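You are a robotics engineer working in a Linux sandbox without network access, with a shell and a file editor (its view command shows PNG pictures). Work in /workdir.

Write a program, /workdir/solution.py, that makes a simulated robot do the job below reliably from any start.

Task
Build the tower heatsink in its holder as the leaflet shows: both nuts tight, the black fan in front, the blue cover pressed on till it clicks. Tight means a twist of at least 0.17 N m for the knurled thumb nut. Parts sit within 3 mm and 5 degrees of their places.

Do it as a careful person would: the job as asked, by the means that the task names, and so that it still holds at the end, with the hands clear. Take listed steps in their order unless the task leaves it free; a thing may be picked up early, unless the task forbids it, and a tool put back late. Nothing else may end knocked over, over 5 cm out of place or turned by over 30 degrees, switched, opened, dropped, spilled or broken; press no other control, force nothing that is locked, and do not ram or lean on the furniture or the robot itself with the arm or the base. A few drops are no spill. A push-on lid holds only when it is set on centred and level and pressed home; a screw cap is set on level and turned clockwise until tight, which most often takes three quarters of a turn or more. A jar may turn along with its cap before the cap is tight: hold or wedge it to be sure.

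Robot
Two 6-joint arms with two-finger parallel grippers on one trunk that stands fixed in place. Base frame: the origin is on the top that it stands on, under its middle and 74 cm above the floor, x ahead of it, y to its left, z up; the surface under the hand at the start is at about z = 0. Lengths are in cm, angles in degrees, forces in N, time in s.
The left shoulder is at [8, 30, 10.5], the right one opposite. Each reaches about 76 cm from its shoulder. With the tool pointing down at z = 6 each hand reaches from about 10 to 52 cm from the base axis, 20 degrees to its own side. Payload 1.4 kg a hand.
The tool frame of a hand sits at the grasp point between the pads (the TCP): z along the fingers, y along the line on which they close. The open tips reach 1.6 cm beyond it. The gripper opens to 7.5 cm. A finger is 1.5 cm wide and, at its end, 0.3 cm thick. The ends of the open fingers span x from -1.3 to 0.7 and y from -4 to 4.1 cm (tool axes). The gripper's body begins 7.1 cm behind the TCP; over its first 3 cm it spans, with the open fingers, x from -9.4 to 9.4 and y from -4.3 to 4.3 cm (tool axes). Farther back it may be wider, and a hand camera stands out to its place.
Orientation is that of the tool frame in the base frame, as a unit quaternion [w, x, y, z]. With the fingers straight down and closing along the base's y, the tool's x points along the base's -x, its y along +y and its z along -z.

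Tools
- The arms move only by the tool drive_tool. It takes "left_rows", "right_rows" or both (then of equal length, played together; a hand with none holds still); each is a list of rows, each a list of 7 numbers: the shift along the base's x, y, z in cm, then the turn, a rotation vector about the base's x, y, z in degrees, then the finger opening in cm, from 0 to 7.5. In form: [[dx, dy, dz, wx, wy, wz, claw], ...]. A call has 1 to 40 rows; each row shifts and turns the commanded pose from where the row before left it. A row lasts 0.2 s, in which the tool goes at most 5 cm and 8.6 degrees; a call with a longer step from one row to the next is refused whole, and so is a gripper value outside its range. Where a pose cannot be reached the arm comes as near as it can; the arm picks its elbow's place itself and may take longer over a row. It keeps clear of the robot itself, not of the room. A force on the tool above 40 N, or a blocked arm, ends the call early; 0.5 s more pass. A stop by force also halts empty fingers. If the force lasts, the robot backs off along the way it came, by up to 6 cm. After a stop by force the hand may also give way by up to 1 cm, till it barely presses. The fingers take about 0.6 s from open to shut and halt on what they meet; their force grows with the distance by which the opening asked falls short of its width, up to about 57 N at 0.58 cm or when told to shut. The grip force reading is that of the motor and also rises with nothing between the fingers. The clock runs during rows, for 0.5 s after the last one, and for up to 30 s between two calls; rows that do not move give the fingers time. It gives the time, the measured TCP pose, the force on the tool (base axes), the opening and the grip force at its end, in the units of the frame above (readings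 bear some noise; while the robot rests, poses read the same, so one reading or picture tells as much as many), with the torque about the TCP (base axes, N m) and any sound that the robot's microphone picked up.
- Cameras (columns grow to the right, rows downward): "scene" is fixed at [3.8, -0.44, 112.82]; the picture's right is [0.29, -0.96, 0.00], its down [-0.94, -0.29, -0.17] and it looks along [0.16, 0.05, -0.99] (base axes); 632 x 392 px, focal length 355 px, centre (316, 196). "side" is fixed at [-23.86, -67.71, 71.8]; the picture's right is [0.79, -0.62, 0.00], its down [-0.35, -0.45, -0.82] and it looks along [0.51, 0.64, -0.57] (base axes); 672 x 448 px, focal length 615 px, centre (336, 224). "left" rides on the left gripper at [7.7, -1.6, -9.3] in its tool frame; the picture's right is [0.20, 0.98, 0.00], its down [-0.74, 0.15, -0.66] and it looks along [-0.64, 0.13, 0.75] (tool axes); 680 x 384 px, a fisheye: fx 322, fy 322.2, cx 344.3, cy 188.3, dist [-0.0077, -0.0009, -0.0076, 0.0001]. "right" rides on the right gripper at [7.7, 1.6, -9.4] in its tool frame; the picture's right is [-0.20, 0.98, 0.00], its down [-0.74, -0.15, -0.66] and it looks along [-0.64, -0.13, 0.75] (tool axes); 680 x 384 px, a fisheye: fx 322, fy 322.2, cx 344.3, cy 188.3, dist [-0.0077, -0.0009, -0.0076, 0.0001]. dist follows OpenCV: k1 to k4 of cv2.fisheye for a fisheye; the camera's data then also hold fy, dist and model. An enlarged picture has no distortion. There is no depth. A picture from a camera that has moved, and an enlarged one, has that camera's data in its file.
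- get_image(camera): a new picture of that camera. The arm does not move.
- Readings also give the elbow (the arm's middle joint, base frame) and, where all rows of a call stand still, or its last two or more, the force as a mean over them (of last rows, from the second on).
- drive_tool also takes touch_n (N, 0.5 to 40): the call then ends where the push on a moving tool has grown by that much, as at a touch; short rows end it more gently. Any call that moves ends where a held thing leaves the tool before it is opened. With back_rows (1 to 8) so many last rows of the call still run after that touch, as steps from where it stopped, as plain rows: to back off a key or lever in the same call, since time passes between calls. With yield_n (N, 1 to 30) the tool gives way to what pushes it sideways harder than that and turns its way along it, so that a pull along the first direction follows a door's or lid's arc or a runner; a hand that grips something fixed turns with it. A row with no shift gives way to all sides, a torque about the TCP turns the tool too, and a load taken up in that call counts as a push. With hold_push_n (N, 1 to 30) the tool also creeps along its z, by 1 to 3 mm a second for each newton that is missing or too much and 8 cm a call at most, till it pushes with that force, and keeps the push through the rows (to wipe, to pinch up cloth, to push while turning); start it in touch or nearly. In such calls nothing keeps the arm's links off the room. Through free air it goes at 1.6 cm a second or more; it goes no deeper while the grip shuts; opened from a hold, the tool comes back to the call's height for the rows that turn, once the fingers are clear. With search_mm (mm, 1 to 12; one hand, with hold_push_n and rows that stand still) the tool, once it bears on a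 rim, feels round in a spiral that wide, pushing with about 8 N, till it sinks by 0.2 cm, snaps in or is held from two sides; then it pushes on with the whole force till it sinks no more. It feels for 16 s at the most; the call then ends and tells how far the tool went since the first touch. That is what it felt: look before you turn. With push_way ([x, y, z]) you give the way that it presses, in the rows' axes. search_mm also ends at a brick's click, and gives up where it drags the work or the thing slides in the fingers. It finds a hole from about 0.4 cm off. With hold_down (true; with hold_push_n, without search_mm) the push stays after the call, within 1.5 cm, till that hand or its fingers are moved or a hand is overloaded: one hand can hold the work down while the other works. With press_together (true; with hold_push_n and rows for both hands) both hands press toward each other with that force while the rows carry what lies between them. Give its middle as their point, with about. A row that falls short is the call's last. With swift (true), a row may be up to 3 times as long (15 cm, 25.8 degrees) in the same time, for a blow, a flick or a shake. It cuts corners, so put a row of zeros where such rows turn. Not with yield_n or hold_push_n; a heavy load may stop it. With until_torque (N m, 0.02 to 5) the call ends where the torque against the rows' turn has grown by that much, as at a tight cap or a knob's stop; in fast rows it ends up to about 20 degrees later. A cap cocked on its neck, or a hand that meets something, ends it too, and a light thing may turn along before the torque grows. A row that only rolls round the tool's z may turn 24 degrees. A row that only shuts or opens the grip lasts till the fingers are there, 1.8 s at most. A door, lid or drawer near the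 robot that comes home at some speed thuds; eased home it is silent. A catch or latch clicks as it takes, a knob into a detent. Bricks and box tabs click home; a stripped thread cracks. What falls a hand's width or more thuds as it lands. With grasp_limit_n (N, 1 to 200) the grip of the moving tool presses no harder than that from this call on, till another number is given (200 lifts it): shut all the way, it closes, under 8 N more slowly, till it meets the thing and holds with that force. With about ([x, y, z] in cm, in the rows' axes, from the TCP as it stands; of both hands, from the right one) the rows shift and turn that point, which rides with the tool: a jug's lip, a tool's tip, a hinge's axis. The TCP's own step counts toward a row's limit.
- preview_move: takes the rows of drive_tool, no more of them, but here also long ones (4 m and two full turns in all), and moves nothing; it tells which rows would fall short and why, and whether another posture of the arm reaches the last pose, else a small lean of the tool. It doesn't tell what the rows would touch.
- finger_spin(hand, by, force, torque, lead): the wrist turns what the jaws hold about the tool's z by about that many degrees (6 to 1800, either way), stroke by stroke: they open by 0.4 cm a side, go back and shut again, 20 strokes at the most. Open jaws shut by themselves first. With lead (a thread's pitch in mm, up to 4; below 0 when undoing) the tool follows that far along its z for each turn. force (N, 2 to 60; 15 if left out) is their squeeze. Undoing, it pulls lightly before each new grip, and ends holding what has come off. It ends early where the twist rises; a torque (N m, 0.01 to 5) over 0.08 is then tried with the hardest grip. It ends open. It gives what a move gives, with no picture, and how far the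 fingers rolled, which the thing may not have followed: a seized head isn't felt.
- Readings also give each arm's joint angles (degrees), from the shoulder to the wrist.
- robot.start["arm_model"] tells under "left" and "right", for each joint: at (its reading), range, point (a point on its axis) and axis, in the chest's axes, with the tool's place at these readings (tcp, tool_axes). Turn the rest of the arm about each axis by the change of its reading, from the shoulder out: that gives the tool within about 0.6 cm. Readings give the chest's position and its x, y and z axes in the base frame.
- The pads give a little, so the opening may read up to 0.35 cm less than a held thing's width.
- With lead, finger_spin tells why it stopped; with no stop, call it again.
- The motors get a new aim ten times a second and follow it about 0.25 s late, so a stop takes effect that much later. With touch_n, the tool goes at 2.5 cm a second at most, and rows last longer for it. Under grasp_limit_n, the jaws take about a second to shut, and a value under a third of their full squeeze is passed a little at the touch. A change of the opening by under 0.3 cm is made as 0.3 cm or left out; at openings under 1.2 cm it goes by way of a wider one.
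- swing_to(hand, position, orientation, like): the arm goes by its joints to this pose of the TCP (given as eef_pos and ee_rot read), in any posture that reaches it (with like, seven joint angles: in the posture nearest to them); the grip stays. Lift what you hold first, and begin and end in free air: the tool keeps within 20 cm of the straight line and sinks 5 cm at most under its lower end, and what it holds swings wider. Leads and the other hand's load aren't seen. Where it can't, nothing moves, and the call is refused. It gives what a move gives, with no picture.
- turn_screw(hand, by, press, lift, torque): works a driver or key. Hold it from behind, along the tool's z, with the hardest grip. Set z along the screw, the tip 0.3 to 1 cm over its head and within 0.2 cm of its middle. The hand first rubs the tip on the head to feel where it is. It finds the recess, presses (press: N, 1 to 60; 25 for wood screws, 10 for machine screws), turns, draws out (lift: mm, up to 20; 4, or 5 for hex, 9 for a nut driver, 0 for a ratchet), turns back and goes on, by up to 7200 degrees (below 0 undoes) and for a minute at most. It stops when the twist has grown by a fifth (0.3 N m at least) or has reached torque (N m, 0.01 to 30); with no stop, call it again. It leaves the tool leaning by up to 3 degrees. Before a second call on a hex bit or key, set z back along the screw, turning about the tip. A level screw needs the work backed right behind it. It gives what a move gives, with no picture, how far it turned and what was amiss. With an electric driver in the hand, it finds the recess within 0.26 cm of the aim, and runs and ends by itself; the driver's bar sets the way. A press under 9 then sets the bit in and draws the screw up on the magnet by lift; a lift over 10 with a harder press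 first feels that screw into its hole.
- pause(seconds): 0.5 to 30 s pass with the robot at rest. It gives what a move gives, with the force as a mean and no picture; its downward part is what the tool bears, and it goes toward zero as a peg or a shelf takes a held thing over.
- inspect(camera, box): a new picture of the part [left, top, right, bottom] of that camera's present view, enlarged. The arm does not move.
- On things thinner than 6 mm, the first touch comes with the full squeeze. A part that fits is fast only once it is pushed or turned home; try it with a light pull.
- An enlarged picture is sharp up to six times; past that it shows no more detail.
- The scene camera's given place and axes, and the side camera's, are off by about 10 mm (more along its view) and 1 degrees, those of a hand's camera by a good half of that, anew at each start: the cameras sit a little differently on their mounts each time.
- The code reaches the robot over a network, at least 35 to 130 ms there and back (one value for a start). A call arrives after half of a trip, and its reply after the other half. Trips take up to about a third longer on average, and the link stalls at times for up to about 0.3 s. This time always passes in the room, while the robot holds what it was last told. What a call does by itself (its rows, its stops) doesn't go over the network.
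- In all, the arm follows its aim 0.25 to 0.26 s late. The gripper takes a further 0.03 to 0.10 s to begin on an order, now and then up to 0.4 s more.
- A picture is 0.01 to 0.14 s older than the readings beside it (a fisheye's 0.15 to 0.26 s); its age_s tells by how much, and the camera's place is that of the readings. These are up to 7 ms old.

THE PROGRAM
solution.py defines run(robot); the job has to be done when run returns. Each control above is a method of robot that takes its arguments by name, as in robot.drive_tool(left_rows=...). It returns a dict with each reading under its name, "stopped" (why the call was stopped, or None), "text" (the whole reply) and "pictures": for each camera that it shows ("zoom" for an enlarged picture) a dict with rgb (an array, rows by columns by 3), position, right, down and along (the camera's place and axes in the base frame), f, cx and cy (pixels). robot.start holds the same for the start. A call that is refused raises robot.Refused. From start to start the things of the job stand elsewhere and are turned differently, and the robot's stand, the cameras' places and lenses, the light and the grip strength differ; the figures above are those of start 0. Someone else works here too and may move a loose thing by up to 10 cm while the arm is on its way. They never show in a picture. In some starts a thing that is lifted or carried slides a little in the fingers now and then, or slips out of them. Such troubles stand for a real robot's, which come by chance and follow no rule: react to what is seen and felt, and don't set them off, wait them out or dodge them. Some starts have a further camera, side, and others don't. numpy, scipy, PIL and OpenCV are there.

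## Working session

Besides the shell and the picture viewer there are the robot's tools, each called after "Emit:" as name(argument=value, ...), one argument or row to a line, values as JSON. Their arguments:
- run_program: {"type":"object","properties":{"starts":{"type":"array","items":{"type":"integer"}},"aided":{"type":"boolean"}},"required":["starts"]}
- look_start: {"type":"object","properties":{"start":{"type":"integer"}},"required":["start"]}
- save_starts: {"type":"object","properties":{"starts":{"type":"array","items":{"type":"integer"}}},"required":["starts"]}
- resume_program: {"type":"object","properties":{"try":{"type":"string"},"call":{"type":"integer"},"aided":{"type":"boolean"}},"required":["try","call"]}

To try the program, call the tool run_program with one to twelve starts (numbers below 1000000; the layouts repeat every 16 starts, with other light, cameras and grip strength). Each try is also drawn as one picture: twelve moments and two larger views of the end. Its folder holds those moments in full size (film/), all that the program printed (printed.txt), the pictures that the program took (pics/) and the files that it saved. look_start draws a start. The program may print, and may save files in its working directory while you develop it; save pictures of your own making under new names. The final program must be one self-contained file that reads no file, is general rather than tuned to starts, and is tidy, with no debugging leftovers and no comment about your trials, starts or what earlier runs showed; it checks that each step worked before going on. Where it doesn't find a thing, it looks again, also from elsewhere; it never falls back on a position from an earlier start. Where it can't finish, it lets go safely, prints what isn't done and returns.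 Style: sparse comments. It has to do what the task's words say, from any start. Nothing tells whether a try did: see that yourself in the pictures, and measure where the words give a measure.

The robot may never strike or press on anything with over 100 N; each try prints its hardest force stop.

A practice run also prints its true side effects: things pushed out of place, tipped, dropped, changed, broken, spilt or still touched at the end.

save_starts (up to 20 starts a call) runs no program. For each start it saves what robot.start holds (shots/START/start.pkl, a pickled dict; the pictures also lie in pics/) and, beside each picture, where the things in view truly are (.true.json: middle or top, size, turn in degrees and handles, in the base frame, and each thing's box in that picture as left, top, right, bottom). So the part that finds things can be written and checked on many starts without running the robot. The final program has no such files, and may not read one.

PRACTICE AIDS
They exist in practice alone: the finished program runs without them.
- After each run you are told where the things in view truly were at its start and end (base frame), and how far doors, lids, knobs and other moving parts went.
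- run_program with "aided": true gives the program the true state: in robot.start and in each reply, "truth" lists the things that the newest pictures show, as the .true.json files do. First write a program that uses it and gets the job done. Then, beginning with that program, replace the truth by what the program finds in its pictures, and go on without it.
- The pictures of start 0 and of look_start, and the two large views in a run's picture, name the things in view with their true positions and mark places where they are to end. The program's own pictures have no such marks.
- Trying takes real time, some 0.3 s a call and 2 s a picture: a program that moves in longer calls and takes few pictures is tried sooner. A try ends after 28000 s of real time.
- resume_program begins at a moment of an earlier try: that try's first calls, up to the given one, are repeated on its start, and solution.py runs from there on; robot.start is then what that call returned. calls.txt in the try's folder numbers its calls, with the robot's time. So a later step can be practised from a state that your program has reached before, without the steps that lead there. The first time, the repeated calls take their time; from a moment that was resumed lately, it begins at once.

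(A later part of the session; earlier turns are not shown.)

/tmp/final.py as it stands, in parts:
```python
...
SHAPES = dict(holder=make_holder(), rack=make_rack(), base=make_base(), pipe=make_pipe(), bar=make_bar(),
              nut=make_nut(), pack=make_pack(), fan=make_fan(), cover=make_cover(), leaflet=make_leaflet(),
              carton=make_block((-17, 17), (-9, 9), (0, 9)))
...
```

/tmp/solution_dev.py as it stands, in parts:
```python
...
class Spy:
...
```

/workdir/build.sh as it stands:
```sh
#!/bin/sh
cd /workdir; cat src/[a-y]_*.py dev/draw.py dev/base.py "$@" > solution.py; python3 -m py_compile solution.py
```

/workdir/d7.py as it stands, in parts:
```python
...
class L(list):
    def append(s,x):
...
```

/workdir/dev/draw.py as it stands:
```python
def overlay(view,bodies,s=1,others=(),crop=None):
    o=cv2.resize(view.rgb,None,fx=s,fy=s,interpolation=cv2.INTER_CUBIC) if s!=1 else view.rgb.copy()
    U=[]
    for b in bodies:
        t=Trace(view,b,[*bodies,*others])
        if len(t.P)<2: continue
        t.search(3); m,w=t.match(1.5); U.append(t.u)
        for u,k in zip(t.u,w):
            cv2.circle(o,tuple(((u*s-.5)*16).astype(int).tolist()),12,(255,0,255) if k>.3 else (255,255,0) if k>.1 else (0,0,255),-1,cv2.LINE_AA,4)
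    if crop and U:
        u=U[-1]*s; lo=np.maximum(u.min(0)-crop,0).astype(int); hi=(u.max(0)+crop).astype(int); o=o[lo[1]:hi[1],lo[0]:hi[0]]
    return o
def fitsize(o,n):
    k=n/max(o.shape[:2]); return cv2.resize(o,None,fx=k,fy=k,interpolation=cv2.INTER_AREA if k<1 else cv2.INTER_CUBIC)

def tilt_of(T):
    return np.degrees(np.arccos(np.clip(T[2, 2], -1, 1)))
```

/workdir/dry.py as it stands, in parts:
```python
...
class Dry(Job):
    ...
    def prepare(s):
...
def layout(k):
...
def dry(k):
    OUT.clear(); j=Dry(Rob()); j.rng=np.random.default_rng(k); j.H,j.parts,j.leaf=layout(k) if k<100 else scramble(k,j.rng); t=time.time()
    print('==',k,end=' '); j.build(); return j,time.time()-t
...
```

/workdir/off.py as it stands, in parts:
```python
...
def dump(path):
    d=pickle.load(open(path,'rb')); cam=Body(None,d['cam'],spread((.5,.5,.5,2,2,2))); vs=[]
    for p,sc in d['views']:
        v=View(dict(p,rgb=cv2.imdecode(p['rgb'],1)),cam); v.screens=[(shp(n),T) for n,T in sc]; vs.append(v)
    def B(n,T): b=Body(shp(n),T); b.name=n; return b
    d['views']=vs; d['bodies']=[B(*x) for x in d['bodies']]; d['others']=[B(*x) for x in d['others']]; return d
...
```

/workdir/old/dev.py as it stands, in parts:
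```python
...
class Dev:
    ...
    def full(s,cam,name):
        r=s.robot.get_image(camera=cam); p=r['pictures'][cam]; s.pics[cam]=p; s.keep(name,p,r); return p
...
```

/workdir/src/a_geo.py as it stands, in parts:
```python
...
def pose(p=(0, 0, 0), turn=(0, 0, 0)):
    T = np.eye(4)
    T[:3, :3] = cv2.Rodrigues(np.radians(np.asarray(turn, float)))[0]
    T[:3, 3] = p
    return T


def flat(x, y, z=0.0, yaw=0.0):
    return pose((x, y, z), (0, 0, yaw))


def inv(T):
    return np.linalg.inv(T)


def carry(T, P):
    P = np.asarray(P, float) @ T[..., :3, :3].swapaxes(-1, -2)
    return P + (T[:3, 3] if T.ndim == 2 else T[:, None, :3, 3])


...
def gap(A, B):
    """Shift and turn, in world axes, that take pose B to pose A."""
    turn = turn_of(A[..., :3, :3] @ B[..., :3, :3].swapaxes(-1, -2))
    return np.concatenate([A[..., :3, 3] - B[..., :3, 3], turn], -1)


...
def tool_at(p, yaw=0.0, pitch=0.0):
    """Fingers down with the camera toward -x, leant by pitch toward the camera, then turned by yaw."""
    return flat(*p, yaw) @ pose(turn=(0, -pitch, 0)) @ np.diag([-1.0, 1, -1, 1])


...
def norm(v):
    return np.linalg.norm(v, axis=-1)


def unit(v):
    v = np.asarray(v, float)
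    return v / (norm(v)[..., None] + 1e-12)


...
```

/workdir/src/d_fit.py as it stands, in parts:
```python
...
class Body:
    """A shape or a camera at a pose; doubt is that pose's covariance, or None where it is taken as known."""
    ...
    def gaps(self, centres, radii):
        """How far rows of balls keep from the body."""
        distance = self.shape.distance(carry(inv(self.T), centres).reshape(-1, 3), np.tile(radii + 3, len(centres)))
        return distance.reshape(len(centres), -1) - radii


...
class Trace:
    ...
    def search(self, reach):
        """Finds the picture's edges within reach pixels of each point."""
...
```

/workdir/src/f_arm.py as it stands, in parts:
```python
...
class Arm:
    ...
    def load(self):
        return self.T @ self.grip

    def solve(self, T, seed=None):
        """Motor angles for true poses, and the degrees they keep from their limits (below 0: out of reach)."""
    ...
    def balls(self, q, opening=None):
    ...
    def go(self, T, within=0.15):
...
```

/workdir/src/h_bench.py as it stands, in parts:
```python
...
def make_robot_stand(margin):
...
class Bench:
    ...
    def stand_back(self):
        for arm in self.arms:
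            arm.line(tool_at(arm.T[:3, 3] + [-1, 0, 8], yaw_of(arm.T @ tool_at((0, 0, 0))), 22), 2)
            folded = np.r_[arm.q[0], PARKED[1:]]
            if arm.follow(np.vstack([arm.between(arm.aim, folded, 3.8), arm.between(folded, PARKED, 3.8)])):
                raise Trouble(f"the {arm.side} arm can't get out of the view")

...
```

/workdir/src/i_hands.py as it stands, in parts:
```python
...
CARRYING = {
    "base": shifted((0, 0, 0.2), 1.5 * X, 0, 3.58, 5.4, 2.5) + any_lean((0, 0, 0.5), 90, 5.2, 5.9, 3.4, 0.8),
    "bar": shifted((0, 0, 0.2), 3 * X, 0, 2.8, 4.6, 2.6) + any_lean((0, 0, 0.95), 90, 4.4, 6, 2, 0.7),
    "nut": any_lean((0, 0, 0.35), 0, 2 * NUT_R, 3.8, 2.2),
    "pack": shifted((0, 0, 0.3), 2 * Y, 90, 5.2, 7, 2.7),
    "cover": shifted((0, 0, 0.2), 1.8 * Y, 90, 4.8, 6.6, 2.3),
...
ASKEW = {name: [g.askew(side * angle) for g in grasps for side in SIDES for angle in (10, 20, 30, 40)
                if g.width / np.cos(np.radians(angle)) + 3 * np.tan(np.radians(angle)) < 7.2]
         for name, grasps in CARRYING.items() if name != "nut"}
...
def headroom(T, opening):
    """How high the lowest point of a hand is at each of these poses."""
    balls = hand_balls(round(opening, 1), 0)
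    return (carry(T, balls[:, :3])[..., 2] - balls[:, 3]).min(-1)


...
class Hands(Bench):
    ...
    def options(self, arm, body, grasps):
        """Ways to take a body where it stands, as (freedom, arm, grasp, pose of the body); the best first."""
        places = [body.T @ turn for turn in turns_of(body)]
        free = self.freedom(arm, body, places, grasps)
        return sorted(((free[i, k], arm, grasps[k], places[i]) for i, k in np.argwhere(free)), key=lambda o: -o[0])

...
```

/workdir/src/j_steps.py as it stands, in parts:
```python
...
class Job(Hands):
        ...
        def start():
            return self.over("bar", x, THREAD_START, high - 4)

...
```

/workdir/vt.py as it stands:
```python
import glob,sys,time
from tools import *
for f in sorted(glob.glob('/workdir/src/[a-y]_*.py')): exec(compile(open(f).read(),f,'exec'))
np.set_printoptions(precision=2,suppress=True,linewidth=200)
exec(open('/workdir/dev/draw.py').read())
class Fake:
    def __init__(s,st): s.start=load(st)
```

```bash
cd /workdir; grep -n -i "short\|reach" runs/044_start22/moves.txt | cut -c1-700 | head -5; grep -l -i "itself\|out of reach" runs/04*/moves.txt; grep -A8 "^5[78][0-9] " runs/044_start22/moves.txt | cut -c1-170 | sed -n 1,16p; grep -h "relay pack\|study pack" runs/041_start11/log.txt | head -12;  grep "g5[0-9]" runs/041_start11/moves.txt | grep " n2 " | cut -c1-120 | tail -16
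```

```text
682:524 drive t1158 r n7 d[-0.02  0.02 -2.2  -0.    0.   -0.  ] c7.00 {'touch_n': 12} -> p[ 17.63 -16.95   4.72] F[-1.1  0.7 -0.4] M[ 0.    0.   -0.02] o7.03 g0  ["right hand out of reach, approached as far as the arm can: row 1 (row 1: the arm would meet the robot's body; short by 0.3 cm and 0.0 degrees)"]
683:525 drive t1159 r n4 d[ 0.08 -0.03 -1.94 -0.01  0.18  0.08] c7.00  -> p[ 17.62 -16.95   4.72] F[-0.3  0.3 -0.2] M[-0.02  0.01  0.03] o7.03 g0  ["right hand out of reach, approached as far as the arm can: row 1 (row 1: the arm would meet the robot's body; short by 1.0 cm and 0.0 degrees)"]
698:538 drive t1178 r n7 d[-0.02  0.02 -2.2  -0.    0.   -0.  ] c7.00 {'touch_n': 12} -> p[ 17.64 -16.98   4.94] F[0.3 1.2 0.3] M[ 0.   -0.01  0.02] o6.98 g0  ["right hand out of reach, approached as far as the arm can: row 1 (row 1: the arm would meet the robot's body; short by 0.4 cm and 0.0 degrees)"]
699:539 drive t1178 r n5 d[ 0.06  0.01 -2.12  0.12 -0.   -0.18] c7.00  -> p[ 17.64 -16.98   4.94] F[-0.5  0.5  0.3] M[-0.03 -0.02  0.01] o6.98 g0  ["right hand out of reach, approached as far as the arm can: row 1 (row 1: the arm would meet the robot's body; short by 0.7 cm and 0.0 degrees)"]
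730:570 drive t1272 r n27 d[   6.58   -1.88    0.24    3.06  -26.6  -178.74] c7.00  -> p[  3.32 -52.84  17.6 ] F[-0.1  1.7 -0.5] M[-0.01 -0.02 -0.01] o7.03 g0  ['right hand out of reach, approached as far as the arm can: row 1 (row 1: joint 4 at its end (1 is at the shoulder); short by 2.5 cm and 2.0 degrees)']
runs/040_start4/moves.txt
runs/042_start14/moves.txt
runs/042_start15/moves.txt
runs/044_start22/moves.txt
runs/048_start28/moves.txt
runs/048_start29/moves.txt
570 drive t1272 r n27 d[   6.58   -1.88    0.24    3.06  -26.6  -178.74] c7.00  -> p[  3.32 -52.84  17.6 ] F[-0.1  1.7 -0.5] M[-0.01 -0.02 -0.01] o7.03 g0  ['right hand o
# examine pack
# find pack (np.float64(0.5028575931866666), array([ 6.69, 35.36]))
572 drive t1296 r n39 d[ -3.93   1.04   2.97 -31.27  -2.25  89.94] c7.00  -> p[  2.7  -48.51  16.87] F[0.9 0.6 0.5] M[ 0.    0.04 -0.01] o7.03 g0  ['right hand out of rea
# find pack (np.float64(0.8891843604167583), array([ 19.53, -16.04]))
580 drive t1303 r n40 d[-0.  0. -0. -0. -0.  0.] c7.00  -> p[  2.75 -48.41  16.87] F[ 0.  -0.9  0. ] M[ 0.03 -0.01  0.02] o7.03 g0  ['right hand out of reach, approached 
581 drive t1310 l n32 d[  15.84  -61.7    -2.69   -7.35   -5.45 -207.71] c7.00  -> p[21.69 -7.89 15.49] F[-1.67  2.43 -1.11] M[ 0.    0.   -0.01] o7.01 g0  
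583 drive t1312 l n9 d[-6.31  0.45 -0.01 -8.81  0.09 44.64] c7.00  -> p[15.42 -7.67 15.38] F[ 0.62 -1.76  1.12] M[-0.02  0.02 -0.04] o7.01 g0  
# examine pack 0:0.86 0:0.82 2:0.46 2:0.45 2:0.40 2:0.34 1:0.28 1:0.27
585 drive t1325 l n32 d[ -9.52  61.25   2.7    1.13  10.81 163.21] c7.00  -> p[ 6.21 53.62 18.07] F[-0.12  0.98  0.14] M[ 0.02 -0.02  0.02] o7.01 g0  
586 drive t1326 r n40 d[  6.39  33.66  -6.92  48.76  25.97 128.05] c7.00  -> p[  2.9  -48.31  16.82] F[ 1.  -0.1  1.3] M[0.02 0.   0.01] o7.03 g0  ['right hand out of rea
# TROUBLE the right arm can't reach its goal
587 drive t1328 r n23 d[  5.87  28.1   -5.09  41.36 -25.5   -1.15] c7.00  -> p[  2.83 -48.29  16.8 ] F[-0.4  0.3  0.8] M[-0.02 -0.01  0.02] o7.03 g0  ['right hand out of 
# TROUBLE the right arm can't reach its goal
588 drive t1328 r n23 d[  5.94  28.1   -5.07  41.23 -25.86  -1.22] c7.00  -> p[  2.74 -48.31  16.8 ] F[-0.8  0.7 -1.1] M[ 0.04 -0.02  0.  ] o7.03 g0  ['right hand out of 
# TROUBLE the right arm can't reach its goal
461 study pack 0.88 0.88 [ 0.13  0.02  0.    0.   -0.   -0.03]
463 study pack 0.91 0.91 [-0.01  0.06 -0.   -0.    0.    0.24]
491 study pack 0.89 0.89 [ 0.08 -0.02  0.    0.   -0.    0.09]
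494 study pack 0.89 0.89 [-0.21 -0.04 -0.   -0.    0.    0.21]
514 relay pack right 0.26 0 [20.82 -6.    0.  ] [ 0.  0. 30.] False 90 -20
517 study pack 0.86 0.86 [-0.02 -0.14  0.   -0.   -0.    0.31]
520 study pack 0.91 0.91 [-0.04 -0.02  0.   -0.   -0.   -0.03]
531 study pack 0.93 0.93 [ 0.05  0.01  0.    0.   -0.    0.23]
534 study pack 0.90 0.90 [ 0.02  0.06  0.    0.   -0.    0.04]
536 study pack 0.87 0.87 [-0.11 -0.05 -0.   -0.   -0.    0.18]
556 study pack 0.87 0.87 [ 0.03 -0.16  0.   -0.    0.   -0.06]
558 study pack 0.89 0.89 [-0.01 -0.07  0.   -0.    0.    0.03]
138 drive t236 l n2 d[0. 0. 0. 0. 0. 0.] c0.00  -> p[48.15 18.33  7.93] F[-0.66 -0.31  2.08] M[0.05 0.13 0.05] o6.51 g53
170 drive t291 l n2 d[0. 0. 0. 0. 0. 0.] c0.00  -> p[58.33 25.36  2.13] F[ 2.93 -0.51  0.63] M[0.   0.05 0.01] o2.69 g53
187 drive t327 r n2 d[0. 0. 0. 0. 0. 0.] c0.00  -> p[17.61 14.9   2.46] F[0.41 1.55 2.9 ] M[-0.07  0.11 -0.01] o2.73 g53
216 drive t383 r n2 d[0. 0. 0. 0. 0. 0.] c0.00  -> p[27.4   5.15  1.87] F[0.26 0.91 0.55] M[-0.03  0.03  0.  ] o2.06 g53
324 drive t674 r n2 d[0. 0. 0. 0. 0. 0.] c0.00  -> p[16.77  3.06  2.5 ] F[-0.56 -1.38  0.44] M[0.03 0.02 0.02] o2.06 g53
467 drive t1020 r n2 d[0. 0. 0. 0. 0. 0.] c0.00  -> p[ 29.16 -25.72   3.02] F[ 0.73 -0.32  1.35] M[-0.09  0.07  0.  ] o5
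498 drive t1070 r n2 d[0. 0. 0. 0. 0. 0.] c0.00  -> p[18.24 -5.61  3.43] F[0.19 0.75 0.32] M[-0.04  0.02  0.01] o5.11 g5
523 drive t1115 r n2 d[0. 0. 0. 0. 0. 0.] c0.00  -> p[ 18.97 -26.5    1.48] F[-0.3  -0.03  0.32] M[-0.01  0.   -0.01] o5
539 drive t1144 r n2 d[0. 0. 0. 0. 0. 0.] c0.00  -> p[20.43 -6.13  3.26] F[0.71 0.41 3.92] M[-0.27  0.1   0.02] o5.11 g5
561 drive t1184 r n2 d[0. 0. 0. 0. 0. 0.] c0.00  -> p[ 30.87 -37.85   2.93] F[-1.61  0.71 -0.09] M[ 0.    0.01 -0.02] o5
586 drive t1230 r n2 d[0. 0. 0. 0. 0. 0.] c0.00  -> p[ 51.17 -37.33   8.75] F[-0.21 -0.05  0.13] M[-0.01 -0.05 -0.01] o2
626 drive t1300 r n2 d[0. 0. 0. 0. 0. 0.] c0.00  -> p[ 40.88 -10.22  15.15] F[ 0.2  -0.24  5.97] M[-0.1   0.1   0.02] o2
672 drive t1369 r n2 d[0. 0. 0. 0. 0. 0.] c0.00  -> p[ 40.84 -10.54  15.13] F[ 0.32 -0.15  6.19] M[-0.21  0.14 -0.02] o2
713 drive t1440 r n2 d[0. 0. 0. 0. 0. 0.] c0.00  -> p[ 43.01 -24.45   7.8 ] F[-1.91  0.55  0.16] M[0.   0.02 0.  ] o2.45
834 drive t1652 l n2 d[0. 0. 0. 0. 0. 0.] c0.00  -> p[42.1   3.98  2.1 ] F[-0.98  1.08  0.54] M[-0.01  0.   -0.01] o4.72
851 drive t1688 r n2 d[0. 0. 0. 0. 0. 0.] c0.00  -> p[20.78  1.54  2.96] F[-0.14 -0.58  0.38] M[ 0.02 -0.01 -0.04] o4.72
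```

```bash
cd /workdir; grep -h -i "itself\|out of reach" runs/040_start4/moves.txt runs/042_start1[45]/moves.txt runs/048*/moves.txt | sed 's/hand out of reach, approached as far as the arm can//' | cut -c1-300 | head -12
cat > dev/probe.py <<'E'
def run(robot):
    SPY[0] = robot = Spy(robot)
    j=Job(robot); a=j.right; j.stand_back()
    import re
    rng=np.random.default_rng(0); out=[]; t0=time.time()
    j.stand.shape=make_robot_stand(-1)
    def cl(q,m,op):
        P,r=a.balls(q,op); return Body(make_robot_stand(m),np.eye(4)).gaps(P[:,:-3],r[:-3]).min()
    j.stand.shape=make_robot_stand(3)
    a.go(tool_at((26,-30,24),0,0))
    print(robot.preview_move(right_rows=[[-10,0,-10,0,0,0,7.5],[-5,0,-5,0,0,0,7.5]])['text'])
    while len(out)<260 and time.time()-t0<1200:
        p=np.r_[rng.uniform(8,22),rng.uniform(-44,-12),rng.uniform(1.5,9)]
        bearing=np.degrees(np.arctan2(p[1]+30,p[0]-6))
        T=tool_at(p,bearing+rng.uniform(-110,110),rng.uniform(-25,40)); op=rng.choice([4.5,7.5])
        (q,),(room,)=a.solve(T)
        if room<3 or headroom(T,op)<0: continue
        if not(-1.5<cl(q,0,op)<5): continue
        # go there by way of a pose further out
        way=unit(np.r_[p[:2]-(6,-30),0]); far=pose(12*way+3*Z)@T
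        if a.solve(far)[1][0]<3: continue
        Ts=np.array([a.read,far]+[pose(k*(12*way+3*Z)/12)@T for k in (6,5,4,3,2.5,2,1.5,1,.5,0,-.5,-1,-1.5,-2,-3)])
        rows=np.c_[gap(Ts[1:],Ts[:-1]),np.full(len(Ts)-1,op)].round(4).tolist()
        try: r=robot.r.preview_move(right_rows=rows)
        except Exception as e: print(e); continue
        out.append((Ts,op,r['text']))
    pickle.dump(out,open('probe.pkl','wb'))
    for o in out[:4]: print(o[2][:700])
E
./build.sh dev/probe.py
```

```text
545 drive t1146 r n8 d[-0.01  0.01 -2.7  -0.    0.   -0.  ] c7.00 {'touch_n': 12} -> p[ 25.1  -24.86   2.75] F[-0.7  0.  -0.2] M[ 0.03  0.05 -0.02] o7.00 g0  ["right : row 5 (row 5: the arm would meet the robot's body; short by 0.5 cm and 0.0 degrees)"]
48 drive t104 l n4 d[-0.79  0.9  -1.7   0.03 -0.03 -0.  ] c5.90  -> p[11.23 12.08  5.86] F[-0.1 -0.9 -0.1] M[ 0.01  0.02 -0.06] o5.86 g0  ["left : row 2 (row 2: the arm would meet the robot's body; short by 0.5 cm and 0.0 degrees)"]
49 drive t105 l n3 d[-0.08  0.16 -0.3  -0.19 -0.35  0.24] c5.90  -> p[11.15 12.14  5.86] F[0.9 0.1 1. ] M[0.01 0.02 0.  ] o5.86 g0  ["left : row 1 (row 1: the arm would meet the robot's body; short by 0.3 cm and 0.0 degrees)"]
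55 drive t112 l n9 d[-0.04 -0.03 -3.4   0.01 -0.01 -0.  ] c5.90 {'touch_n': 12} -> p[11.27 12.05  5.55] F[ 1.2 -1.4  0.1] M[ 0.3   0.14 -0.05] o5.86 g0  ["left : row 1 (row 1: the arm would meet the robot's body; short by 0.5 cm and 0.0 degrees)"]
56 drive t112 l n6 d[-0.11  0.05 -3.13 -0.07 -0.01 -0.06] c5.90  -> p[11.27 12.05  5.55] F[ 1.  -1.9  1.3] M[ 0.31  0.11 -0.07] o5.86 g0  ["left : row 1 (row 1: the arm would meet the robot's body; short by 0.8 cm and 0.0 degrees)"]
66 drive t128 l n4 d[-0.79  0.9  -1.7   0.03 -0.03 -0.  ] c5.90  -> p[11.34 12.17  5.91] F[ 0.7 -0.6  0.8] M[0.02 0.04 0.01] o5.88 g0  ["left : row 2 (row 2: the arm would meet the robot's body; short by 0.4 cm and 0.0 degrees)"]
67 drive t129 l n3 d[-0.13  0.09 -0.35 -0.04  0.12  0.09] c5.90  -> p[11.34 12.17  5.91] F[0.2 0.4 0.1] M[ 0.01 -0.02 -0.01] o5.88 g0  ["left : row 1 (row 1: the arm would meet the robot's body; short by 0.3 cm and 0.0 degrees)"]
71 drive t133 l n9 d[-0.04 -0.03 -3.4   0.01 -0.01 -0.  ] c5.90 {'touch_n': 12} -> p[11.22 11.98  5.77] F[0.7 0.1 0.7] M[ 0.02 -0.01  0.  ] o5.88 g0  ["left : row 1 (row 1: the arm would meet the robot's body; short by 0.4 cm and 0.0 degrees)"]
72 drive t134 l n6 d[-0.12  0.13 -3.29 -0.06  0.08  0.14] c5.90  -> p[11.21 11.99  5.77] F[-0.1  0.5  1.4] M[ 0.03 -0.01 -0.04] o5.88 g0  ["left : row 1 (row 1: the arm would meet the robot's body; short by 0.8 cm and 0.0 degrees)"]
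233 drive t394 r n15 d[  0.62   0.22 -11.63   0.16  23.28  -0.57] c0.00 {'touch_n': 12} -> p[ 40.94 -11.42  13.5 ] F[-1.1 -0.1 -1.3] M[-0.02 -0.07 -0.03] o2.72 g57  ['right : row 8 (row 8: joint 4 at its end (1 is at the shoulder); short by 0.7 cm and 2.0 degrees)']
314 drive t610 r n12 d[ -0.01   0.47  -0.63  -1.15   4.03 -58.72] c0.00 {'until_torque': 0.14} -> p[31.23 -9.98  5.44] F[0.1 2.2 0.4] M[ 0.08  0.01 -0.13] o2.98 g0  ['right : row 1 (row 1: joint 6 at its end (1 is at the shoulder); short by 0.4 cm and 1.0 degrees)']
524 drive t1138 r n7 d[-0.01  0.02 -2.2  -0.   -0.   -0.  ] c7.00 {'touch_n': 12} -> p[ 14.14 -17.01   3.12] F[ 0.8 -0.2  1.3] M[-0.04  0.03  0.01] o6.99 g0  ["right : row 4 (row 4: the arm would meet the robot's body; short by 0.4 cm and 0.0 degrees)"]
```

Emit:
run_program(
  starts=[0],
  aided=true,
)

```text
start 0: the program crashed; ended at 12 s after 4 calls; force stops 0; side effects: none; picture: runs/049_start0/film.png
truly, at the start (base frame, cm): copper base block middle [20.2, 19.7, 1.6], turned 83.0 degrees; looped heat pipe middle [35.6, 23.5, 7.0], turned -90.0 degrees; looped heat pipe middle [39.4, 23.5, 7.0], turned -90.0 degrees; looped heat pipe middle [43.4, 23.5, 7.0], turned -90.0 degrees; clamp bar middle [57.2, 28.4, 0.9], turned -167.0 degrees; fin pack middle [25.2, -30.9, 1.0], turned 106.0 degrees; fin pack middle [8.5, -11.4, 1.0], turned 6.0 degrees; fin pack middle [53.1, -31.6, 1.0], turned -105.0 degrees; fin pack middle [21.5, -17.6, 1.0], turned -111.0 degrees; slide-on fan middle [37.9, -19.7, 4.2], turned 29.0 degrees; slide-on fan middle [38.3, -33.8, 4.2], turned -71.0 degrees; knurled thumb nut middle [14.6, 1.5, 0.7], turned 15.0 degrees; knurled thumb nut middle [24.0, 6.4, 0.7], turned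 -154.0 degrees; top cover middle [38.4, 11.3, 0.7], turned -107.0 degrees; carton middle [43.0, 48.5, 4.5], turned 0.0 degrees; carton middle [43.0, -54.5, 4.5], turned 0.0 degrees
truly, at the end (base frame, cm): copper base block middle [20.2, 19.7, 1.6], turned 83.0 degrees; looped heat pipe middle [35.6, 23.5, 7.0], turned -90.0 degrees; looped heat pipe middle [39.4, 23.5, 7.0], turned -90.0 degrees; looped heat pipe middle [43.4, 23.5, 7.0], turned -90.0 degrees; clamp bar middle [57.2, 28.4, 0.9], turned -167.0 degrees; fin pack middle [25.2, -30.9, 1.0], turned 106.0 degrees; fin pack middle [8.5, -11.4, 1.0], turned 6.0 degrees; fin pack middle [53.1, -31.6, 1.0], turned -105.0 degrees; fin pack middle [21.5, -17.6, 1.0], turned -111.0 degrees; slide-on fan middle [37.9, -19.7, 4.2], turned 29.0 degrees; slide-on fan middle [38.3, -33.8, 4.2], turned -71.0 degrees; knurled thumb nut middle [14.6, 1.5, 0.7], turned 15.0 degrees; knurled thumb nut middle [24.0, 6.4, 0.7], turned -154.0 degrees; top cover middle [38.4, 11.3, 0.7], turned -107.0 degrees; carton middle [43.0, -54.5, 4.5], turned 0.0 degrees; carton middle [43.0, 48.5, 4.5], turned 0.0 degrees
Traceback (most recent call last):
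  File "solution.py", line 2343, in run
    a.go(tool_at((26,-30,24),0,0))
    ~~~~^^^^^^^^^^^^^^^^^^^^^^^^^^
  File "solution.py", line 988, in go
    raise Trouble(f"the {self.side} arm can't reach its goal")
<run_path>.Trouble: the right arm can't reach its goal
```

```bash
cd /workdir; sed -i 's/a.go(tool_at((26,-30,24),0,0))/a.go(tool_at((28,-30,16),0,10))/' dev/probe.py; ./build.sh dev/probe.py
```

```text
(no output)
```

Emit:
run_program(
  starts=[0],
  aided=true,
)

```text
start 0: the program crashed; ended at 17 s after 7 calls; force stops 0; side effects: none; picture: runs/050_start0/film.png
truly, at the start (base frame, cm): copper base block middle [20.2, 19.7, 1.6], turned 83.0 degrees; looped heat pipe middle [35.6, 23.5, 7.0], turned -90.0 degrees; looped heat pipe middle [39.4, 23.5, 7.0], turned -90.0 degrees; looped heat pipe middle [43.4, 23.5, 7.0], turned -90.0 degrees; clamp bar middle [57.2, 28.4, 0.9], turned -167.0 degrees; fin pack middle [25.2, -30.9, 1.0], turned 106.0 degrees; fin pack middle [8.5, -11.4, 1.0], turned 6.0 degrees; fin pack middle [53.1, -31.6, 1.0], turned -105.0 degrees; fin pack middle [21.5, -17.6, 1.0], turned -111.0 degrees; slide-on fan middle [37.9, -19.7, 4.2], turned 29.0 degrees; slide-on fan middle [38.3, -33.8, 4.2], turned -71.0 degrees; knurled thumb nut middle [14.6, 1.5, 0.7], turned 15.0 degrees; knurled thumb nut middle [24.0, 6.4, 0.7], turned -154.0 degrees; top cover middle [38.4, 11.3, 0.7], turned -107.0 degrees; carton middle [43.0, 48.5, 4.5], turned 0.0 degrees; carton middle [43.0, -54.5, 4.5], turned 0.0 degrees
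truly, at the end (base frame, cm): copper base block middle [20.2, 19.7, 1.6], turned 83.0 degrees; looped heat pipe middle [35.6, 23.5, 7.0], turned -90.0 degrees; looped heat pipe middle [39.4, 23.5, 7.0], turned -90.0 degrees; looped heat pipe middle [43.4, 23.5, 7.0], turned -90.0 degrees; clamp bar middle [57.2, 28.4, 0.9], turned -167.0 degrees; fin pack middle [25.2, -30.9, 1.0], turned 106.0 degrees; fin pack middle [8.5, -11.4, 1.0], turned 6.0 degrees; fin pack middle [53.1, -31.6, 1.0], turned -105.0 degrees; fin pack middle [21.5, -17.6, 1.0], turned -111.0 degrees; slide-on fan middle [37.9, -19.7, 4.2], turned 29.0 degrees; slide-on fan middle [38.3, -33.8, 4.2], turned -71.0 degrees; knurled thumb nut middle [14.6, 1.5, 0.7], turned 15.0 degrees; knurled thumb nut middle [24.0, 6.4, 0.7], turned -154.0 degrees; top cover middle [38.4, 11.3, 0.7], turned -107.0 degrees; carton middle [43.0, -54.5, 4.5], turned 0.0 degrees; tower heatsink leaflet middle [58.0, -3.2, 13.3], turned -90.0 degrees
Traceback (most recent call last):
  File "solution.py", line 2344, in run
    print(robot.preview_move(right_rows=[[-10,0,-10,0,0,0,7.5],[-5,0,-5,0,0,0,7.5]])['text'])
          ~~~~~~~~~~~~~~~~~~^^^^^^^^^^^^^^^^^^^^^^^^^^^^^^^^^^^^^^^^^^^^^^^^^^^^^^^^
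  File "solution.py", line 2292, in g
    CALLS.write('%d %s t%.0f %s n%d d%s c%.2f %s -> p%s F%s M%s o%.2f g%.0f %s %s\n'%(s.n,k[:5],s.t,h[0],len(rows),rows[:,:6].sum(0),rows[-1,6],{a:b for a,b in kw.items() if 'rows' not in a} or '',np.array(out[h+'_eef_pos']),np.array(out.get(h+'_mean force',out[h+'_wrist_force'])),np.array(out[h+'_ft_torque']),out[h+'_opening'],out[h+'_finger_force'],out['stopped'] or '',extra or '')); CALLS.flush()
                                                                                                                                                                                                              ~~~^^^^^^^^^^^^^^
KeyError: 'right_eef_pos'
```

```bash
cd /workdir; sed -i 's/print(robot.preview_move/print(robot.r.preview_move/' dev/probe.py; ./build.sh dev/probe.py
```

```text
(no output)
```

Emit:
run_program(
  starts=[0],
  aided=true,
)

```text
start 0: the program ran to its end; ended at 46 s after 267 calls; force stops 0; side effects: none; picture: runs/051_start0/film.png
truly, at the start (base frame, cm): copper base block middle [20.2, 19.7, 1.6], turned 83.0 degrees; looped heat pipe middle [35.6, 23.5, 7.0], turned -90.0 degrees; looped heat pipe middle [39.4, 23.5, 7.0], turned -90.0 degrees; looped heat pipe middle [43.4, 23.5, 7.0], turned -90.0 degrees; clamp bar middle [57.2, 28.4, 0.9], turned -167.0 degrees; fin pack middle [25.2, -30.9, 1.0], turned 106.0 degrees; fin pack middle [8.5, -11.4, 1.0], turned 6.0 degrees; fin pack middle [53.1, -31.6, 1.0], turned -105.0 degrees; fin pack middle [21.5, -17.6, 1.0], turned -111.0 degrees; slide-on fan middle [37.9, -19.7, 4.2], turned 29.0 degrees; slide-on fan middle [38.3, -33.8, 4.2], turned -71.0 degrees; knurled thumb nut middle [14.6, 1.5, 0.7], turned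 15.0 degrees; knurled thumb nut middle [24.0, 6.4, 0.7], turned -154.0 degrees; top cover middle [38.4, 11.3, 0.7], turned -107.0 degrees; carton middle [43.0, 48.5, 4.5], turned 0.0 degrees; carton middle [43.0, -54.5, 4.5], turned 0.0 degrees
truly, at the end (base frame, cm): copper base block middle [20.2, 19.7, 1.6], turned 83.0 degrees; looped heat pipe middle [35.6, 23.5, 7.0], turned -90.0 degrees; looped heat pipe middle [39.4, 23.5, 7.0], turned -90.0 degrees; looped heat pipe middle [43.4, 23.5, 7.0], turned -90.0 degrees; clamp bar middle [57.2, 28.4, 0.9], turned -167.0 degrees; fin pack middle [25.2, -30.9, 1.0], turned 106.0 degrees; fin pack middle [8.5, -11.4, 1.0], turned 6.0 degrees; fin pack middle [53.1, -31.6, 1.0], turned -105.0 degrees; fin pack middle [21.5, -17.6, 1.0], turned -111.0 degrees; slide-on fan middle [37.9, -19.7, 4.2], turned 29.0 degrees; slide-on fan middle [38.3, -33.8, 4.2], turned -71.0 degrees; knurled thumb nut middle [14.6, 1.5, 0.7], turned 15.0 degrees; knurled thumb nut middle [24.0, 6.4, 0.7], turned -154.0 degrees; top cover middle [38.4, 11.3, 0.7], turned -107.0 degrees; carton middle [43.0, -54.5, 4.5], turned 0.0 degrees; tower heatsink leaflet middle [58.0, -3.2, 13.3], turned -90.0 degrees
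right hand would fall short: row 1, 2 (row 1: the arm would meet the robot's body; short by 3.8 cm and 0.0 degrees; no clear posture reaches the last pose from here)
right hand would fall short: row 15, 16 (row 15: the arm would meet the robot's body; short by 0.7 cm and 0.0 degrees; no clear posture reaches the last pose from here; it does with the tool turned by [-28.0, -3.0, 10.0] degrees about the base axes)
right hand would fall short: row 1, 2, 3, 4, 5, 6, 7, 8, 9, 10, 11, 12, 13, 14, 15, 16 (row 1: the arm would meet the robot's body; short by 4.7 cm and 19.0 degrees; no clear posture reaches the last pose from here)
right hand would fall short: row 6, 7, 8, 9, 10, 11, 12, 13, 14, 15, 16 (row 6: the arm would meet the robot's body; short by 0.3 cm and 0.0 degrees; no clear posture reaches the last pose from here)
right hand would fall short: row 10, 11, 12, 13, 14, 15, 16 (row 10: the arm would meet the robot's body; short by 0.7 cm and 0.0 degrees; no clear posture reaches the last pose from here; it does with the tool turned by [-18.0, 20.0, -14.0] degrees about the base axes)
```

```bash
cd /workdir; cat > /tmp/x4.py <<'E'
exec(open('/workdir/off.py').read())
import re
START=pickle.load(open('/workdir/shots/0/start.pkl','rb'))
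class Rob: start=START
j=Job(Rob()); a=j.right
D=pickle.load(open('/workdir/runs/051_start0/probe.pkl','rb'))
B=[]
for Ts,op,t in D:
    m=re.search(r'\(row (\d+): (.*?); short by ([\d.]+) cm',t)
    if not m: continue
    k=int(m[1])
    if k<3 or 'body' not in m[2]: continue
    way=unit(Ts[k][:3,3]-Ts[k-1][:3,3]); T=pose(-float(m[3])*way)@Ts[k]
    B.append((T,op))
print(len(B),len(D)); pickle.dump(B,open('/tmp/B.pkl','wb'))
print(a.chain.points, a.mount[:3,3])
rows=[]
for T,op in B:
    q=a.solve(T)[0]; P,r=a.balls(q,op); P,r=P[:,:-3],r[:-3]
    g=[Body(make_robot_stand(m),np.eye(4)).gaps(P,r)[0] for m in (0,3)]; i=g[0].argmin()
    cam=P[0][-6]; 
    rows.append([g[0].min(),g[1].min(),i-len(r),*T[:3,3],norm(cam[:2]-(6,-30)),cam[2],*q[0],op])
rows=np.array(rows); rows=rows[rows[:,0].argsort()]
np.set_printoptions(precision=1,suppress=True,linewidth=200,threshold=99999); print(rows[::3])
E
python3 /tmp/x4.py
```

```text
184 260
[[  5.99 -30.01   6.41]
 [  7.99 -30.    10.5 ]
 [ 19.09 -29.95  34.46]
 [ 44.17 -29.84  37.18]
 [ 48.1  -29.82  29.77]
 [ 44.14 -29.83  26.25]] [ 7.76  1.61 -9.34]
[[  -0.5   -3.2   -6.    18.8  -38.9    8.9    6.    13.9  -28.9  -46.7  142.8   55.6  100.1   18.     7.5]
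 [   0.    -3.    -6.     9.1  -16.6    7.7    6.    15.    73.2  -39.1  140.7   62.7   77.9  -36.7    4.5]
 [   0.2   -2.5   -6.    21.6  -21.3    4.8    6.7   13.8   29.9  -20.4  138.    51.2   86.9  -15.5    4.5]
 [   0.5   -2.3  -42.    17.8  -31.7    8.1    8.    10.9   21.7  -60.1  148.    67.9  121.7   49.4    7.5]
 [   0.7   -2.1   -6.    21.4  -24.8    9.7    6.9   12.5   31.4  -53.3  145.3   52.9  108.7   24.5    4.5]
 [   0.8   -2.    -6.    13.7  -19.5    6.8    7.4   12.9   43.2  -43.9  144.7   62.9   70.6  -48.7    7.5]
 [   0.9   -1.8   -6.    21.6  -25.4    4.3    7.5    9.7   22.4  -42.1  151.4   44.9  101.6   22.5    7.5]
 [   1.1   -1.7   -6.    18.9  -16.2    3.9    7.4   12.5   46.9  -19.2  139.5   46.1   89.6   -1.7    4.5]
 [   1.2   -1.8   -6.    22.4  -28.3    8.4    5.4   16.2    4.9  -30.9  135.7   59.    83.   -22.8    4.5]
 [   1.3   -1.4   -6.     9.5  -43.9    5.     7.5   12.1  -81.2  -37.5  146.2   56.2   75.4  -42.9    4.5]
 [   1.4   -1.4   -6.    14.9  -20.6    4.5    8.1   11.7   40.8  -39.9  148.    58.8   74.5  -49.     7.5]
 [   1.4   -1.6   -6.    15.7  -22.6    4.     6.    16.4   34.   -11.2  136.7   63.5   89.1    5.6    7.5]
 [   1.4   -1.6   -6.    14.6  -42.     5.3    6.4   16.4  -48.1  -16.1  135.    61.5   90.2  -20.9    4.5]
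 [   1.5   -1.3 -117.    15.3  -37.8    1.9   12.1   15.1   -3.8  -19.2  149.6   58.4  102.6  -54.7    7.5]
 [   1.5   -1.3 -117.    19.3  -30.7    7.1    9.1   10.8  -29.   -44.9  145.9   66.7   56.3  -68.5    7.5]
 [   1.5   -1.5   -6.     9.   -41.2    7.3    4.6   16.5  -76.4  -36.8  140.2   66.1   92.3   12.3    4.5]
 [   1.6   -1.4   -6.    17.2  -26.7    2.7    7.6   16.6   22.4    5.2  132.2   66.6   92.7   -6.     7.5]
 [   1.6   -1.1  -42.    16.2  -33.2    7.6   10.2   16.3  -18.7  -41.3  141.    70.5   99.2   42.9    4.5]
 [   1.7   -1.1 -283.    17.3  -35.2    7.4   15.    17.4  -34.8  -32.2  138.4   70.8   95.4   60.5    7.5]
 [   1.7   -1.  -117.    18.5  -35.2    3.    11.6    9.3  -33.8  -36.   150.2   57.6   67.1  -69.7    7.5]
 [   1.8   -1.  -117.    17.2  -36.2    2.4    9.9   10.   -33.2  -36.7  151.5   55.4   74.3  -57.6    7.5]
 [   1.9    0.8 -113.    13.8  -17.8    3.6   14.    13.3   65.   -26.1  144.    59.2   82.8  -67.4    7.5]
 [   1.9   -0.8 -209.    11.3  -37.8    8.7    8.4   18.7  -64.1  -38.3  137.9   74.9   93.3   31.     4.5]
 [   2.    -0.8 -372.    12.7  -24.2    8.     7.2   20.4   25.   -24.4  136.1   76.7   86.8   20.6    7.5]
 [   2.    -0.8   -6.    10.   -16.1    4.6    8.1   16.7   85.9  -11.2  134.6   62.8   93.3  -27.7    4.5]
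 [   2.    -0.7 -283.    15.3  -22.5    2.2   10.4    9.2   46.1  -44.1  154.7   54.8  106.    46.4    4.5]
 [   2.    -0.7 -283.    12.1  -17.7    3.    14.3    8.6   78.3  -37.6  151.4   56.4  115.7   68.3    7.5]
 [   2.1   -0.7 -291.    15.6  -39.7    6.3   18.3   19.2  -79.7  -29.1  143.5   69.2   77.4   73.7    7.5]
 [   2.1   -0.6 -285.    16.6  -22.6    5.    16.4   17.    10.7  -25.9  142.8   65.8   85.    61.5    7.5]
 [   2.2   -0.6 -283.    18.1  -28.1    2.    13.1   12.4   -1.9  -28.2  149.    56.2   93.4   49.3    7.5]
 [   2.2   -0.6 -371.    16.1  -32.7    6.    10.8   19.   -40.   -18.4  138.7   71.3   82.6   32.4    7.5]
 [   2.3    0.4 -197.    15.4  -20.2    3.4   12.1   15.1   65.2  -21.3  143.5   59.9   93.   -54.4    7.5]
 [   2.3   -0.5 -283.    18.6  -26.6    5.3   15.    14.8    8.6  -31.5  142.6   64.4   98.    60.5    7.5]
 [   2.4   -0.4 -117.    18.3  -34.6    5.    12.1   15.4   -8.9  -28.9  142.3   64.3   86.1  -59.6    7.5]
 [   2.4    1.3 -357.    10.5  -43.8    3.7   10.6   11.1  -68.5  -35.7  148.4   52.2  102.5   38.6    4.5]
 [   2.4   -0.3 -117.    12.8  -40.3    3.5   10.5   15.3  -36.2  -23.1  144.4   61.6   93.3  -49.1    7.5]
 [   2.5   -0.3  -43.    15.8  -24.3    9.7    9.7   19.7   40.6  -34.4  134.1   76.4   85.1  -52.     4.5]
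 [   2.5   -0.3 -121.    17.3  -31.6    9.3   11.6   22.4   30.2  -27.2  136.6   79.3  102.4  -54.2    4.5]
 [   2.6   -0.4   -6.    13.9  -38.5    5.8    6.1   17.6  -33.5  -21.9  138.4   67.3   92.1  -29.1    7.5]
 [   2.6   -0.4   -6.    15.8  -36.5    8.2    5.6   17.6  -29.1  -35.1  137.6   69.6   84.8  -33.     4.5]
 [   2.7   -0.1 -117.    19.7  -30.6    4.3   13.5   12.3   -4.8  -31.9  144.9   62.2   73.8  -72.9    7.5]
 [   2.7   -0.1 -283.    12.9  -18.1    6.2   18.    17.2   42.7  -28.5  140.2   68.2   90.4   72.1    7.5]
 [   2.7   -0.  -121.    16.8  -24.2    7.9   16.3   17.1   33.9  -34.7  138.    77.    79.2  -91.3    4.5]
 [   2.7   -0.  -283.    16.   -36.     8.1   13.6   19.3  -48.6  -30.2  136.7   73.7   89.8   51.3    4.5]
 [   2.8    2.8 -374.    10.7  -43.5    5.5   13.4   19.4  -88.8    4.2  126.    72.7   80.3   21.8    7.5]
 [   2.9    0.4 -374.    11.7  -40.6    5.6    5.6   18.4  -60.5   -9.3  132.6   69.1   90.3   -1.6    4.5]
 [   3.     1.4 -281.    10.5  -14.7    4.    20.9   12.2   74.6  -23.8  141.4   61.8  105.9   87.9    7.5]
 [   3.     1.3  -34.    15.6  -20.1    2.4   18.8    8.    61.7  -27.4  148.2   62.   117.4   96.1    4.5]
 [   3.     2.3 -201.    13.   -17.     4.8   18.5   11.    50.2  -24.1  140.5   69.2   65.8 -103.4    4.5]
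 [   3.     0.6 -131.    17.3  -27.2    6.1    9.5   19.1   42.4  -19.   138.8   70.4   99.2  -41.7    4.5]
 [   3.     1.9 -141.    11.1  -16.6    6.1   16.9   17.4   52.3  -23.7  138.1   66.2   88.9   60.7    4.5]
 [   3.     0.7  -21.    14.6  -40.4    5.2   20.    15.8  -65.5  -32.   143.8   68.3   92.8   90.7    4.5]
 [   3.     2.8  -86.    17.2  -15.4    3.3   18.6   17.1   85.8  -11.7  143.8   53.8  111.8  -74.2    4.5]
 [   3.     0.3 -283.    11.8  -19.2    7.8   14.7   18.8   45.2  -30.   137.1   72.5   90.6   56.6    4.5]
 [   3.     0.7 -117.    17.9  -35.5    5.8   13.6   16.4  -10.8  -29.9  141.1   67.4   86.8  -67.3    4.5]
 [   3.     1.3 -237.     7.9  -16.1    2.8   12.7   14.    70.4  -18.2  142.3   56.4   89.6   38.7    4.5]
 [   3.1    0.7  -42.    15.7  -39.1    8.7    3.3   18.7  -40.   -27.4  133.2   68.4   88.4  -15.5    7.5]
 [   3.1    0.5 -136.    14.1  -24.4    9.1    5.2   21.9   54.8  -20.5  132.3   79.1   95.2  -25.     4.5]
 [   3.2    2.3 -314.    12.2  -42.5    6.6   16.1   20.3  -98.6  -13.3  137.    70.4   73.1   49.2    4.5]
 [   3.3    1.2  -28.    12.2  -21.7    8.     3.7   20.8   63.2  -15.8  131.9   76.1   92.9  -13.     4.5]
 [   3.6    0.9 -117.    17.9  -33.5    3.6   11.2   17.5   25.   -11.5  144.8   63.6  108.1  -45.8    4.5]
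 [   3.7    1.  -283.    19.   -28.7    2.8   19.8    9.5   16.3  -27.9  146.8   65.8  112.5  102.2    4.5]]
```

```bash
cd /workdir; cat > /tmp/x5.py <<'E'
exec(open('/workdir/off.py').read())
from scipy.optimize import least_squares
START=pickle.load(open('/workdir/shots/0/start.pkl','rb'))
class Rob: start=START
j=Job(Rob()); a=j.right
B=pickle.load(open('/tmp/B.pkl','rb'))
data=[]
for T,op in B:
    q=a.solve(T)[0]; P,r=a.balls(q,op); n=len(r)-8
    L=carry(inv(T),P[0][:n]); cls=np.where(L[:,0]>1.0,0,np.where(L[:,2]<-9,1,np.where(L[:,2]<-6,2,3)))
    data.append((P[0][:n],r[:n],cls,np.radians(q[0][0]),T,op))
def res(p):
    d,R,z1,Rb,zb,mp=p[:6]; m=np.r_[p[6],p[7],0,p[8]]; out=[]
    for P,r,cls,s,T,op in data:
        c=np.array([6+d*np.cos(s),-30+d*np.sin(s)])
        g1=np.hypot(norm(P[:,:2]-c),np.maximum(P[:,2]-z1,0))-R
        g2=np.hypot(norm(P[:,:2]-(6,-30)),np.maximum(P[:,2]-zb,0))-Rb
        g3=norm(np.maximum(np.maximum([2.3,-40,0]-P,P-[9.6,-20,2]),0))-mp
        out.append((np.minimum(np.minimum(g1,g2),g3)-r-m[cls]).min())
    return np.array(out)
best=None
for k in range(6):
    rng=np.random.default_rng(k)
    s=least_squares(res,np.array([2,5.5,10.5,6,5,1,-1,0,0])+rng.normal(size=9)*.7,loss='soft_l1',f_scale=.3)
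    print(s.x,s.cost,res(s.x).std(),np.percentile(res(s.x),[0,5,50,95,100]))
E
python3 /tmp/x5.py
python3 - <<'E'
import pickle,numpy as np
L=pickle.load(open('/workdir/layouts.pkl','rb'))
for k in range(16):
    print(k,[(t['name'].split()[-1],t['centre'][:2],round(np.hypot(t['centre'][0]-6,abs(t['centre'][1])-30),1)) for t in L[k] if np.hypot(t['centre'][0]-6,abs(t['centre'][1])-30)<17])
E
grep -h "study" runs/04[1-8]_*/log.txt | awk '{print}' | python3 -c "
import sys,re
import numpy as np
for l in sys.stdin:
    m=re.search(r'\[(.*?)\]',l)
    if m:
        v=np.array(m[1].split(),float)
        if np.hypot(v[0],v[1])>3: print(l.strip()[:100])
"
```

```text
[  2.23   2.52  14.6   -0.9  -17.05   0.2    0.84   0.66   2.19] 22.200229417800752 0.7528227533199674 [-1.79 -1.24 -0.02  1.4   1.72]
[  2.33  -7.49  14.59 -13.88   2.19  -9.74  10.83   0.41  12.12] 22.189284971227245 0.7525956871718898 [-1.85 -1.22 -0.    1.39  1.71]
[ 2.24  3.04 13.76 -8.69 18.95  0.7   0.41  0.54  1.71] 22.489798572292795 0.7573882460165245 [-1.63 -1.23 -0.05  1.38  1.73]
[ 2.58  0.1  14.16  3.07  5.31 -1.92  3.1   4.23  4.29] 21.6821790376787 0.7375867197175359 [-1.82 -1.2  -0.01  1.32  1.65]
[ 2.62  1.59 14.18  4.6   5.26 -0.4   1.61  0.1   2.77] 21.73072744813074 0.7384502090583905 [-1.86 -1.21 -0.01  1.31  1.65]
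[ 2.68  0.4  15.01  2.92  9.16 -1.48  2.63 -0.55  3.84] 21.31484788870005 0.7328858892219915 [-1.93 -1.19 -0.    1.37  1.67]
0 []
1 [('bar', [18.1, 24.9], np.float64(13.1))]
2 [('pack', [17.7, -40.2], np.float64(15.5)), ('pack', [9.8, -15.2], np.float64(15.3))]
3 []
4 []
5 [('pack', [20.6, -37.5], np.float64(16.4))]
6 [('pack', [20.5, -32.8], np.float64(14.8))]
7 [('pack', [17.2, -35.1], np.float64(12.3))]
8 [('pack', [22.0, -28.4], np.float64(16.1))]
9 [('pack', [19.9, -20.7], np.float64(16.7))]
10 [('pack', [20.4, -24.6], np.float64(15.4))]
11 [('pack', [16.9, -27.7], np.float64(11.1))]
12 [('pack', [20.1, -21.6], np.float64(16.4))]
13 [('bar', [19.8, 26.7], np.float64(14.2)), ('pack', [20.2, -31.5], np.float64(14.3))]
14 [('bar', [22.7, 29.9], np.float64(16.7))]
15 [('bar', [16.1, 20.9], np.float64(13.6)), ('pack', [21.6, -28.4], np.float64(15.7))]
456 study pack 0 0.85 [-4.45 -2.95  0.   -0.   -0.    0.21]
799 study nut 0 0.78 [ 6.67 -0.55  0.   -0.   -0.   -0.  ]
1208 study pack 0 0.86 [-0.64 -8.45  0.    0.    0.   11.53] 0.86 [-0.64 -8.45  0.    0.    0.   11.
1354 study black fan 0 0.62 [-4.97  1.84 -0.   -0.   -0.   56.6 ]
487 study pack 0 0.85 [  -8.96    1.7     0.     -0.      0.   -178.33]
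444 study pack 0 0.93 [-7.9   1.34  0.    0.   -0.    1.06]
527 study pack 0 0.77 [-4.86 -8.26  0.   -0.    0.    0.48] 0.51 [-6.31 -8.47  0.   -0.   -0.   30.2
487 study pack 0 0.87 [-5.1  -3.99  0.   -0.   -0.   -1.36]
201 study bar 0 0.72 [  -7.51   -6.44   -0.     -0.      0.   -175.29]
517 study pack 0 0.88 [  -6.47   -0.84    0.     -0.      0.   -175.66] 0.88 [-6.47 -0.84  0.    0. 
159 study bar 0 0.80 [-5.95  0.58  0.    0.   -0.   -9.42]
```

```bash
cd /workdir; cat > /tmp/x6.py <<'E'
exec(open('/workdir/dry.py').read().split("if __name__")[0])
j=Dry(Rob()); j.rng=np.random.default_rng(0); j.H,j.parts,j.leaf=layout(11); j.parts=[]; j.prepare()
for a in j.arms: a.errors[:]=0
name=sys.argv[1]
for m in (3,1.5):
  j.stand.shape=make_robot_stand(m); print('margin',m)
  for x in (13,15,17,19,21):
    row=[]
    for y in (-42,-38,-34,-30,-26,-22,-18):
        s=''
        for yaw in range(0,180,30):
            b=Body(SHAPES[name],flat(x,y,0,yaw)); b.name=name
            if Body(make_robot_stand(0),np.eye(4)).gaps(carry(b.T,b.shape.skin)[None],np.zeros(len(b.shape.skin))).min()<1: s+=' '; continue
            s+='.' if j.options(j.right,b,CARRYING[name]) else 'a' if j.options(j.right,b,ASKEW[name]) else 'X'
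        row.append(s)
    print(x,'|'.join(row),flush=True)
E
(OMP_NUM_THREADS=1 python3 /tmp/x6.py pack > /tmp/a.txt & OMP_NUM_THREADS=1 python3 /tmp/x6.py bar > /tmp/b.txt; wait); cat /tmp/a.txt /tmp/b.txt
```

```text
margin 3
13 .   ..|X     |      |      |      |XX    |......
15 ......|...a.a|. a XX|X     |XX. X |aX....|......
17 ......|......|...aa.|X..aXa|....aa|......|......
19 ......|......|......|......|......|......|......
21 ......|......|......|......|......|......|......
margin 1.5
13 .   ..|a     |      |      |      |XX    |......
15 ......|......|. . a.|X     |a.. a |......|......
17 ......|......|......|......|......|......|......
19 ......|......|......|......|......|......|......
21 ......|......|......|......|......|......|......
margin 3
13  ...  |  X.  |   X  |   X  |   X  |   .a |.  ...
15 ......|......| aX.. |  XX. |  aa..|......|......
17 ......|......|......|..a...|......|......|......
19 ......|......|......|......|......|......|......
21 ......|......|......|......|......|......|......
margin 1.5
13  ...  |  ..  |   .  |   X  |   X  |   .. |.  ...
15 ......|......| .... |  a.. |  ....|......|......
17 ......|......|......|......|......|......|......
19 ......|......|......|......|......|......|......
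21 ......|......|......|......|......|......|......
```

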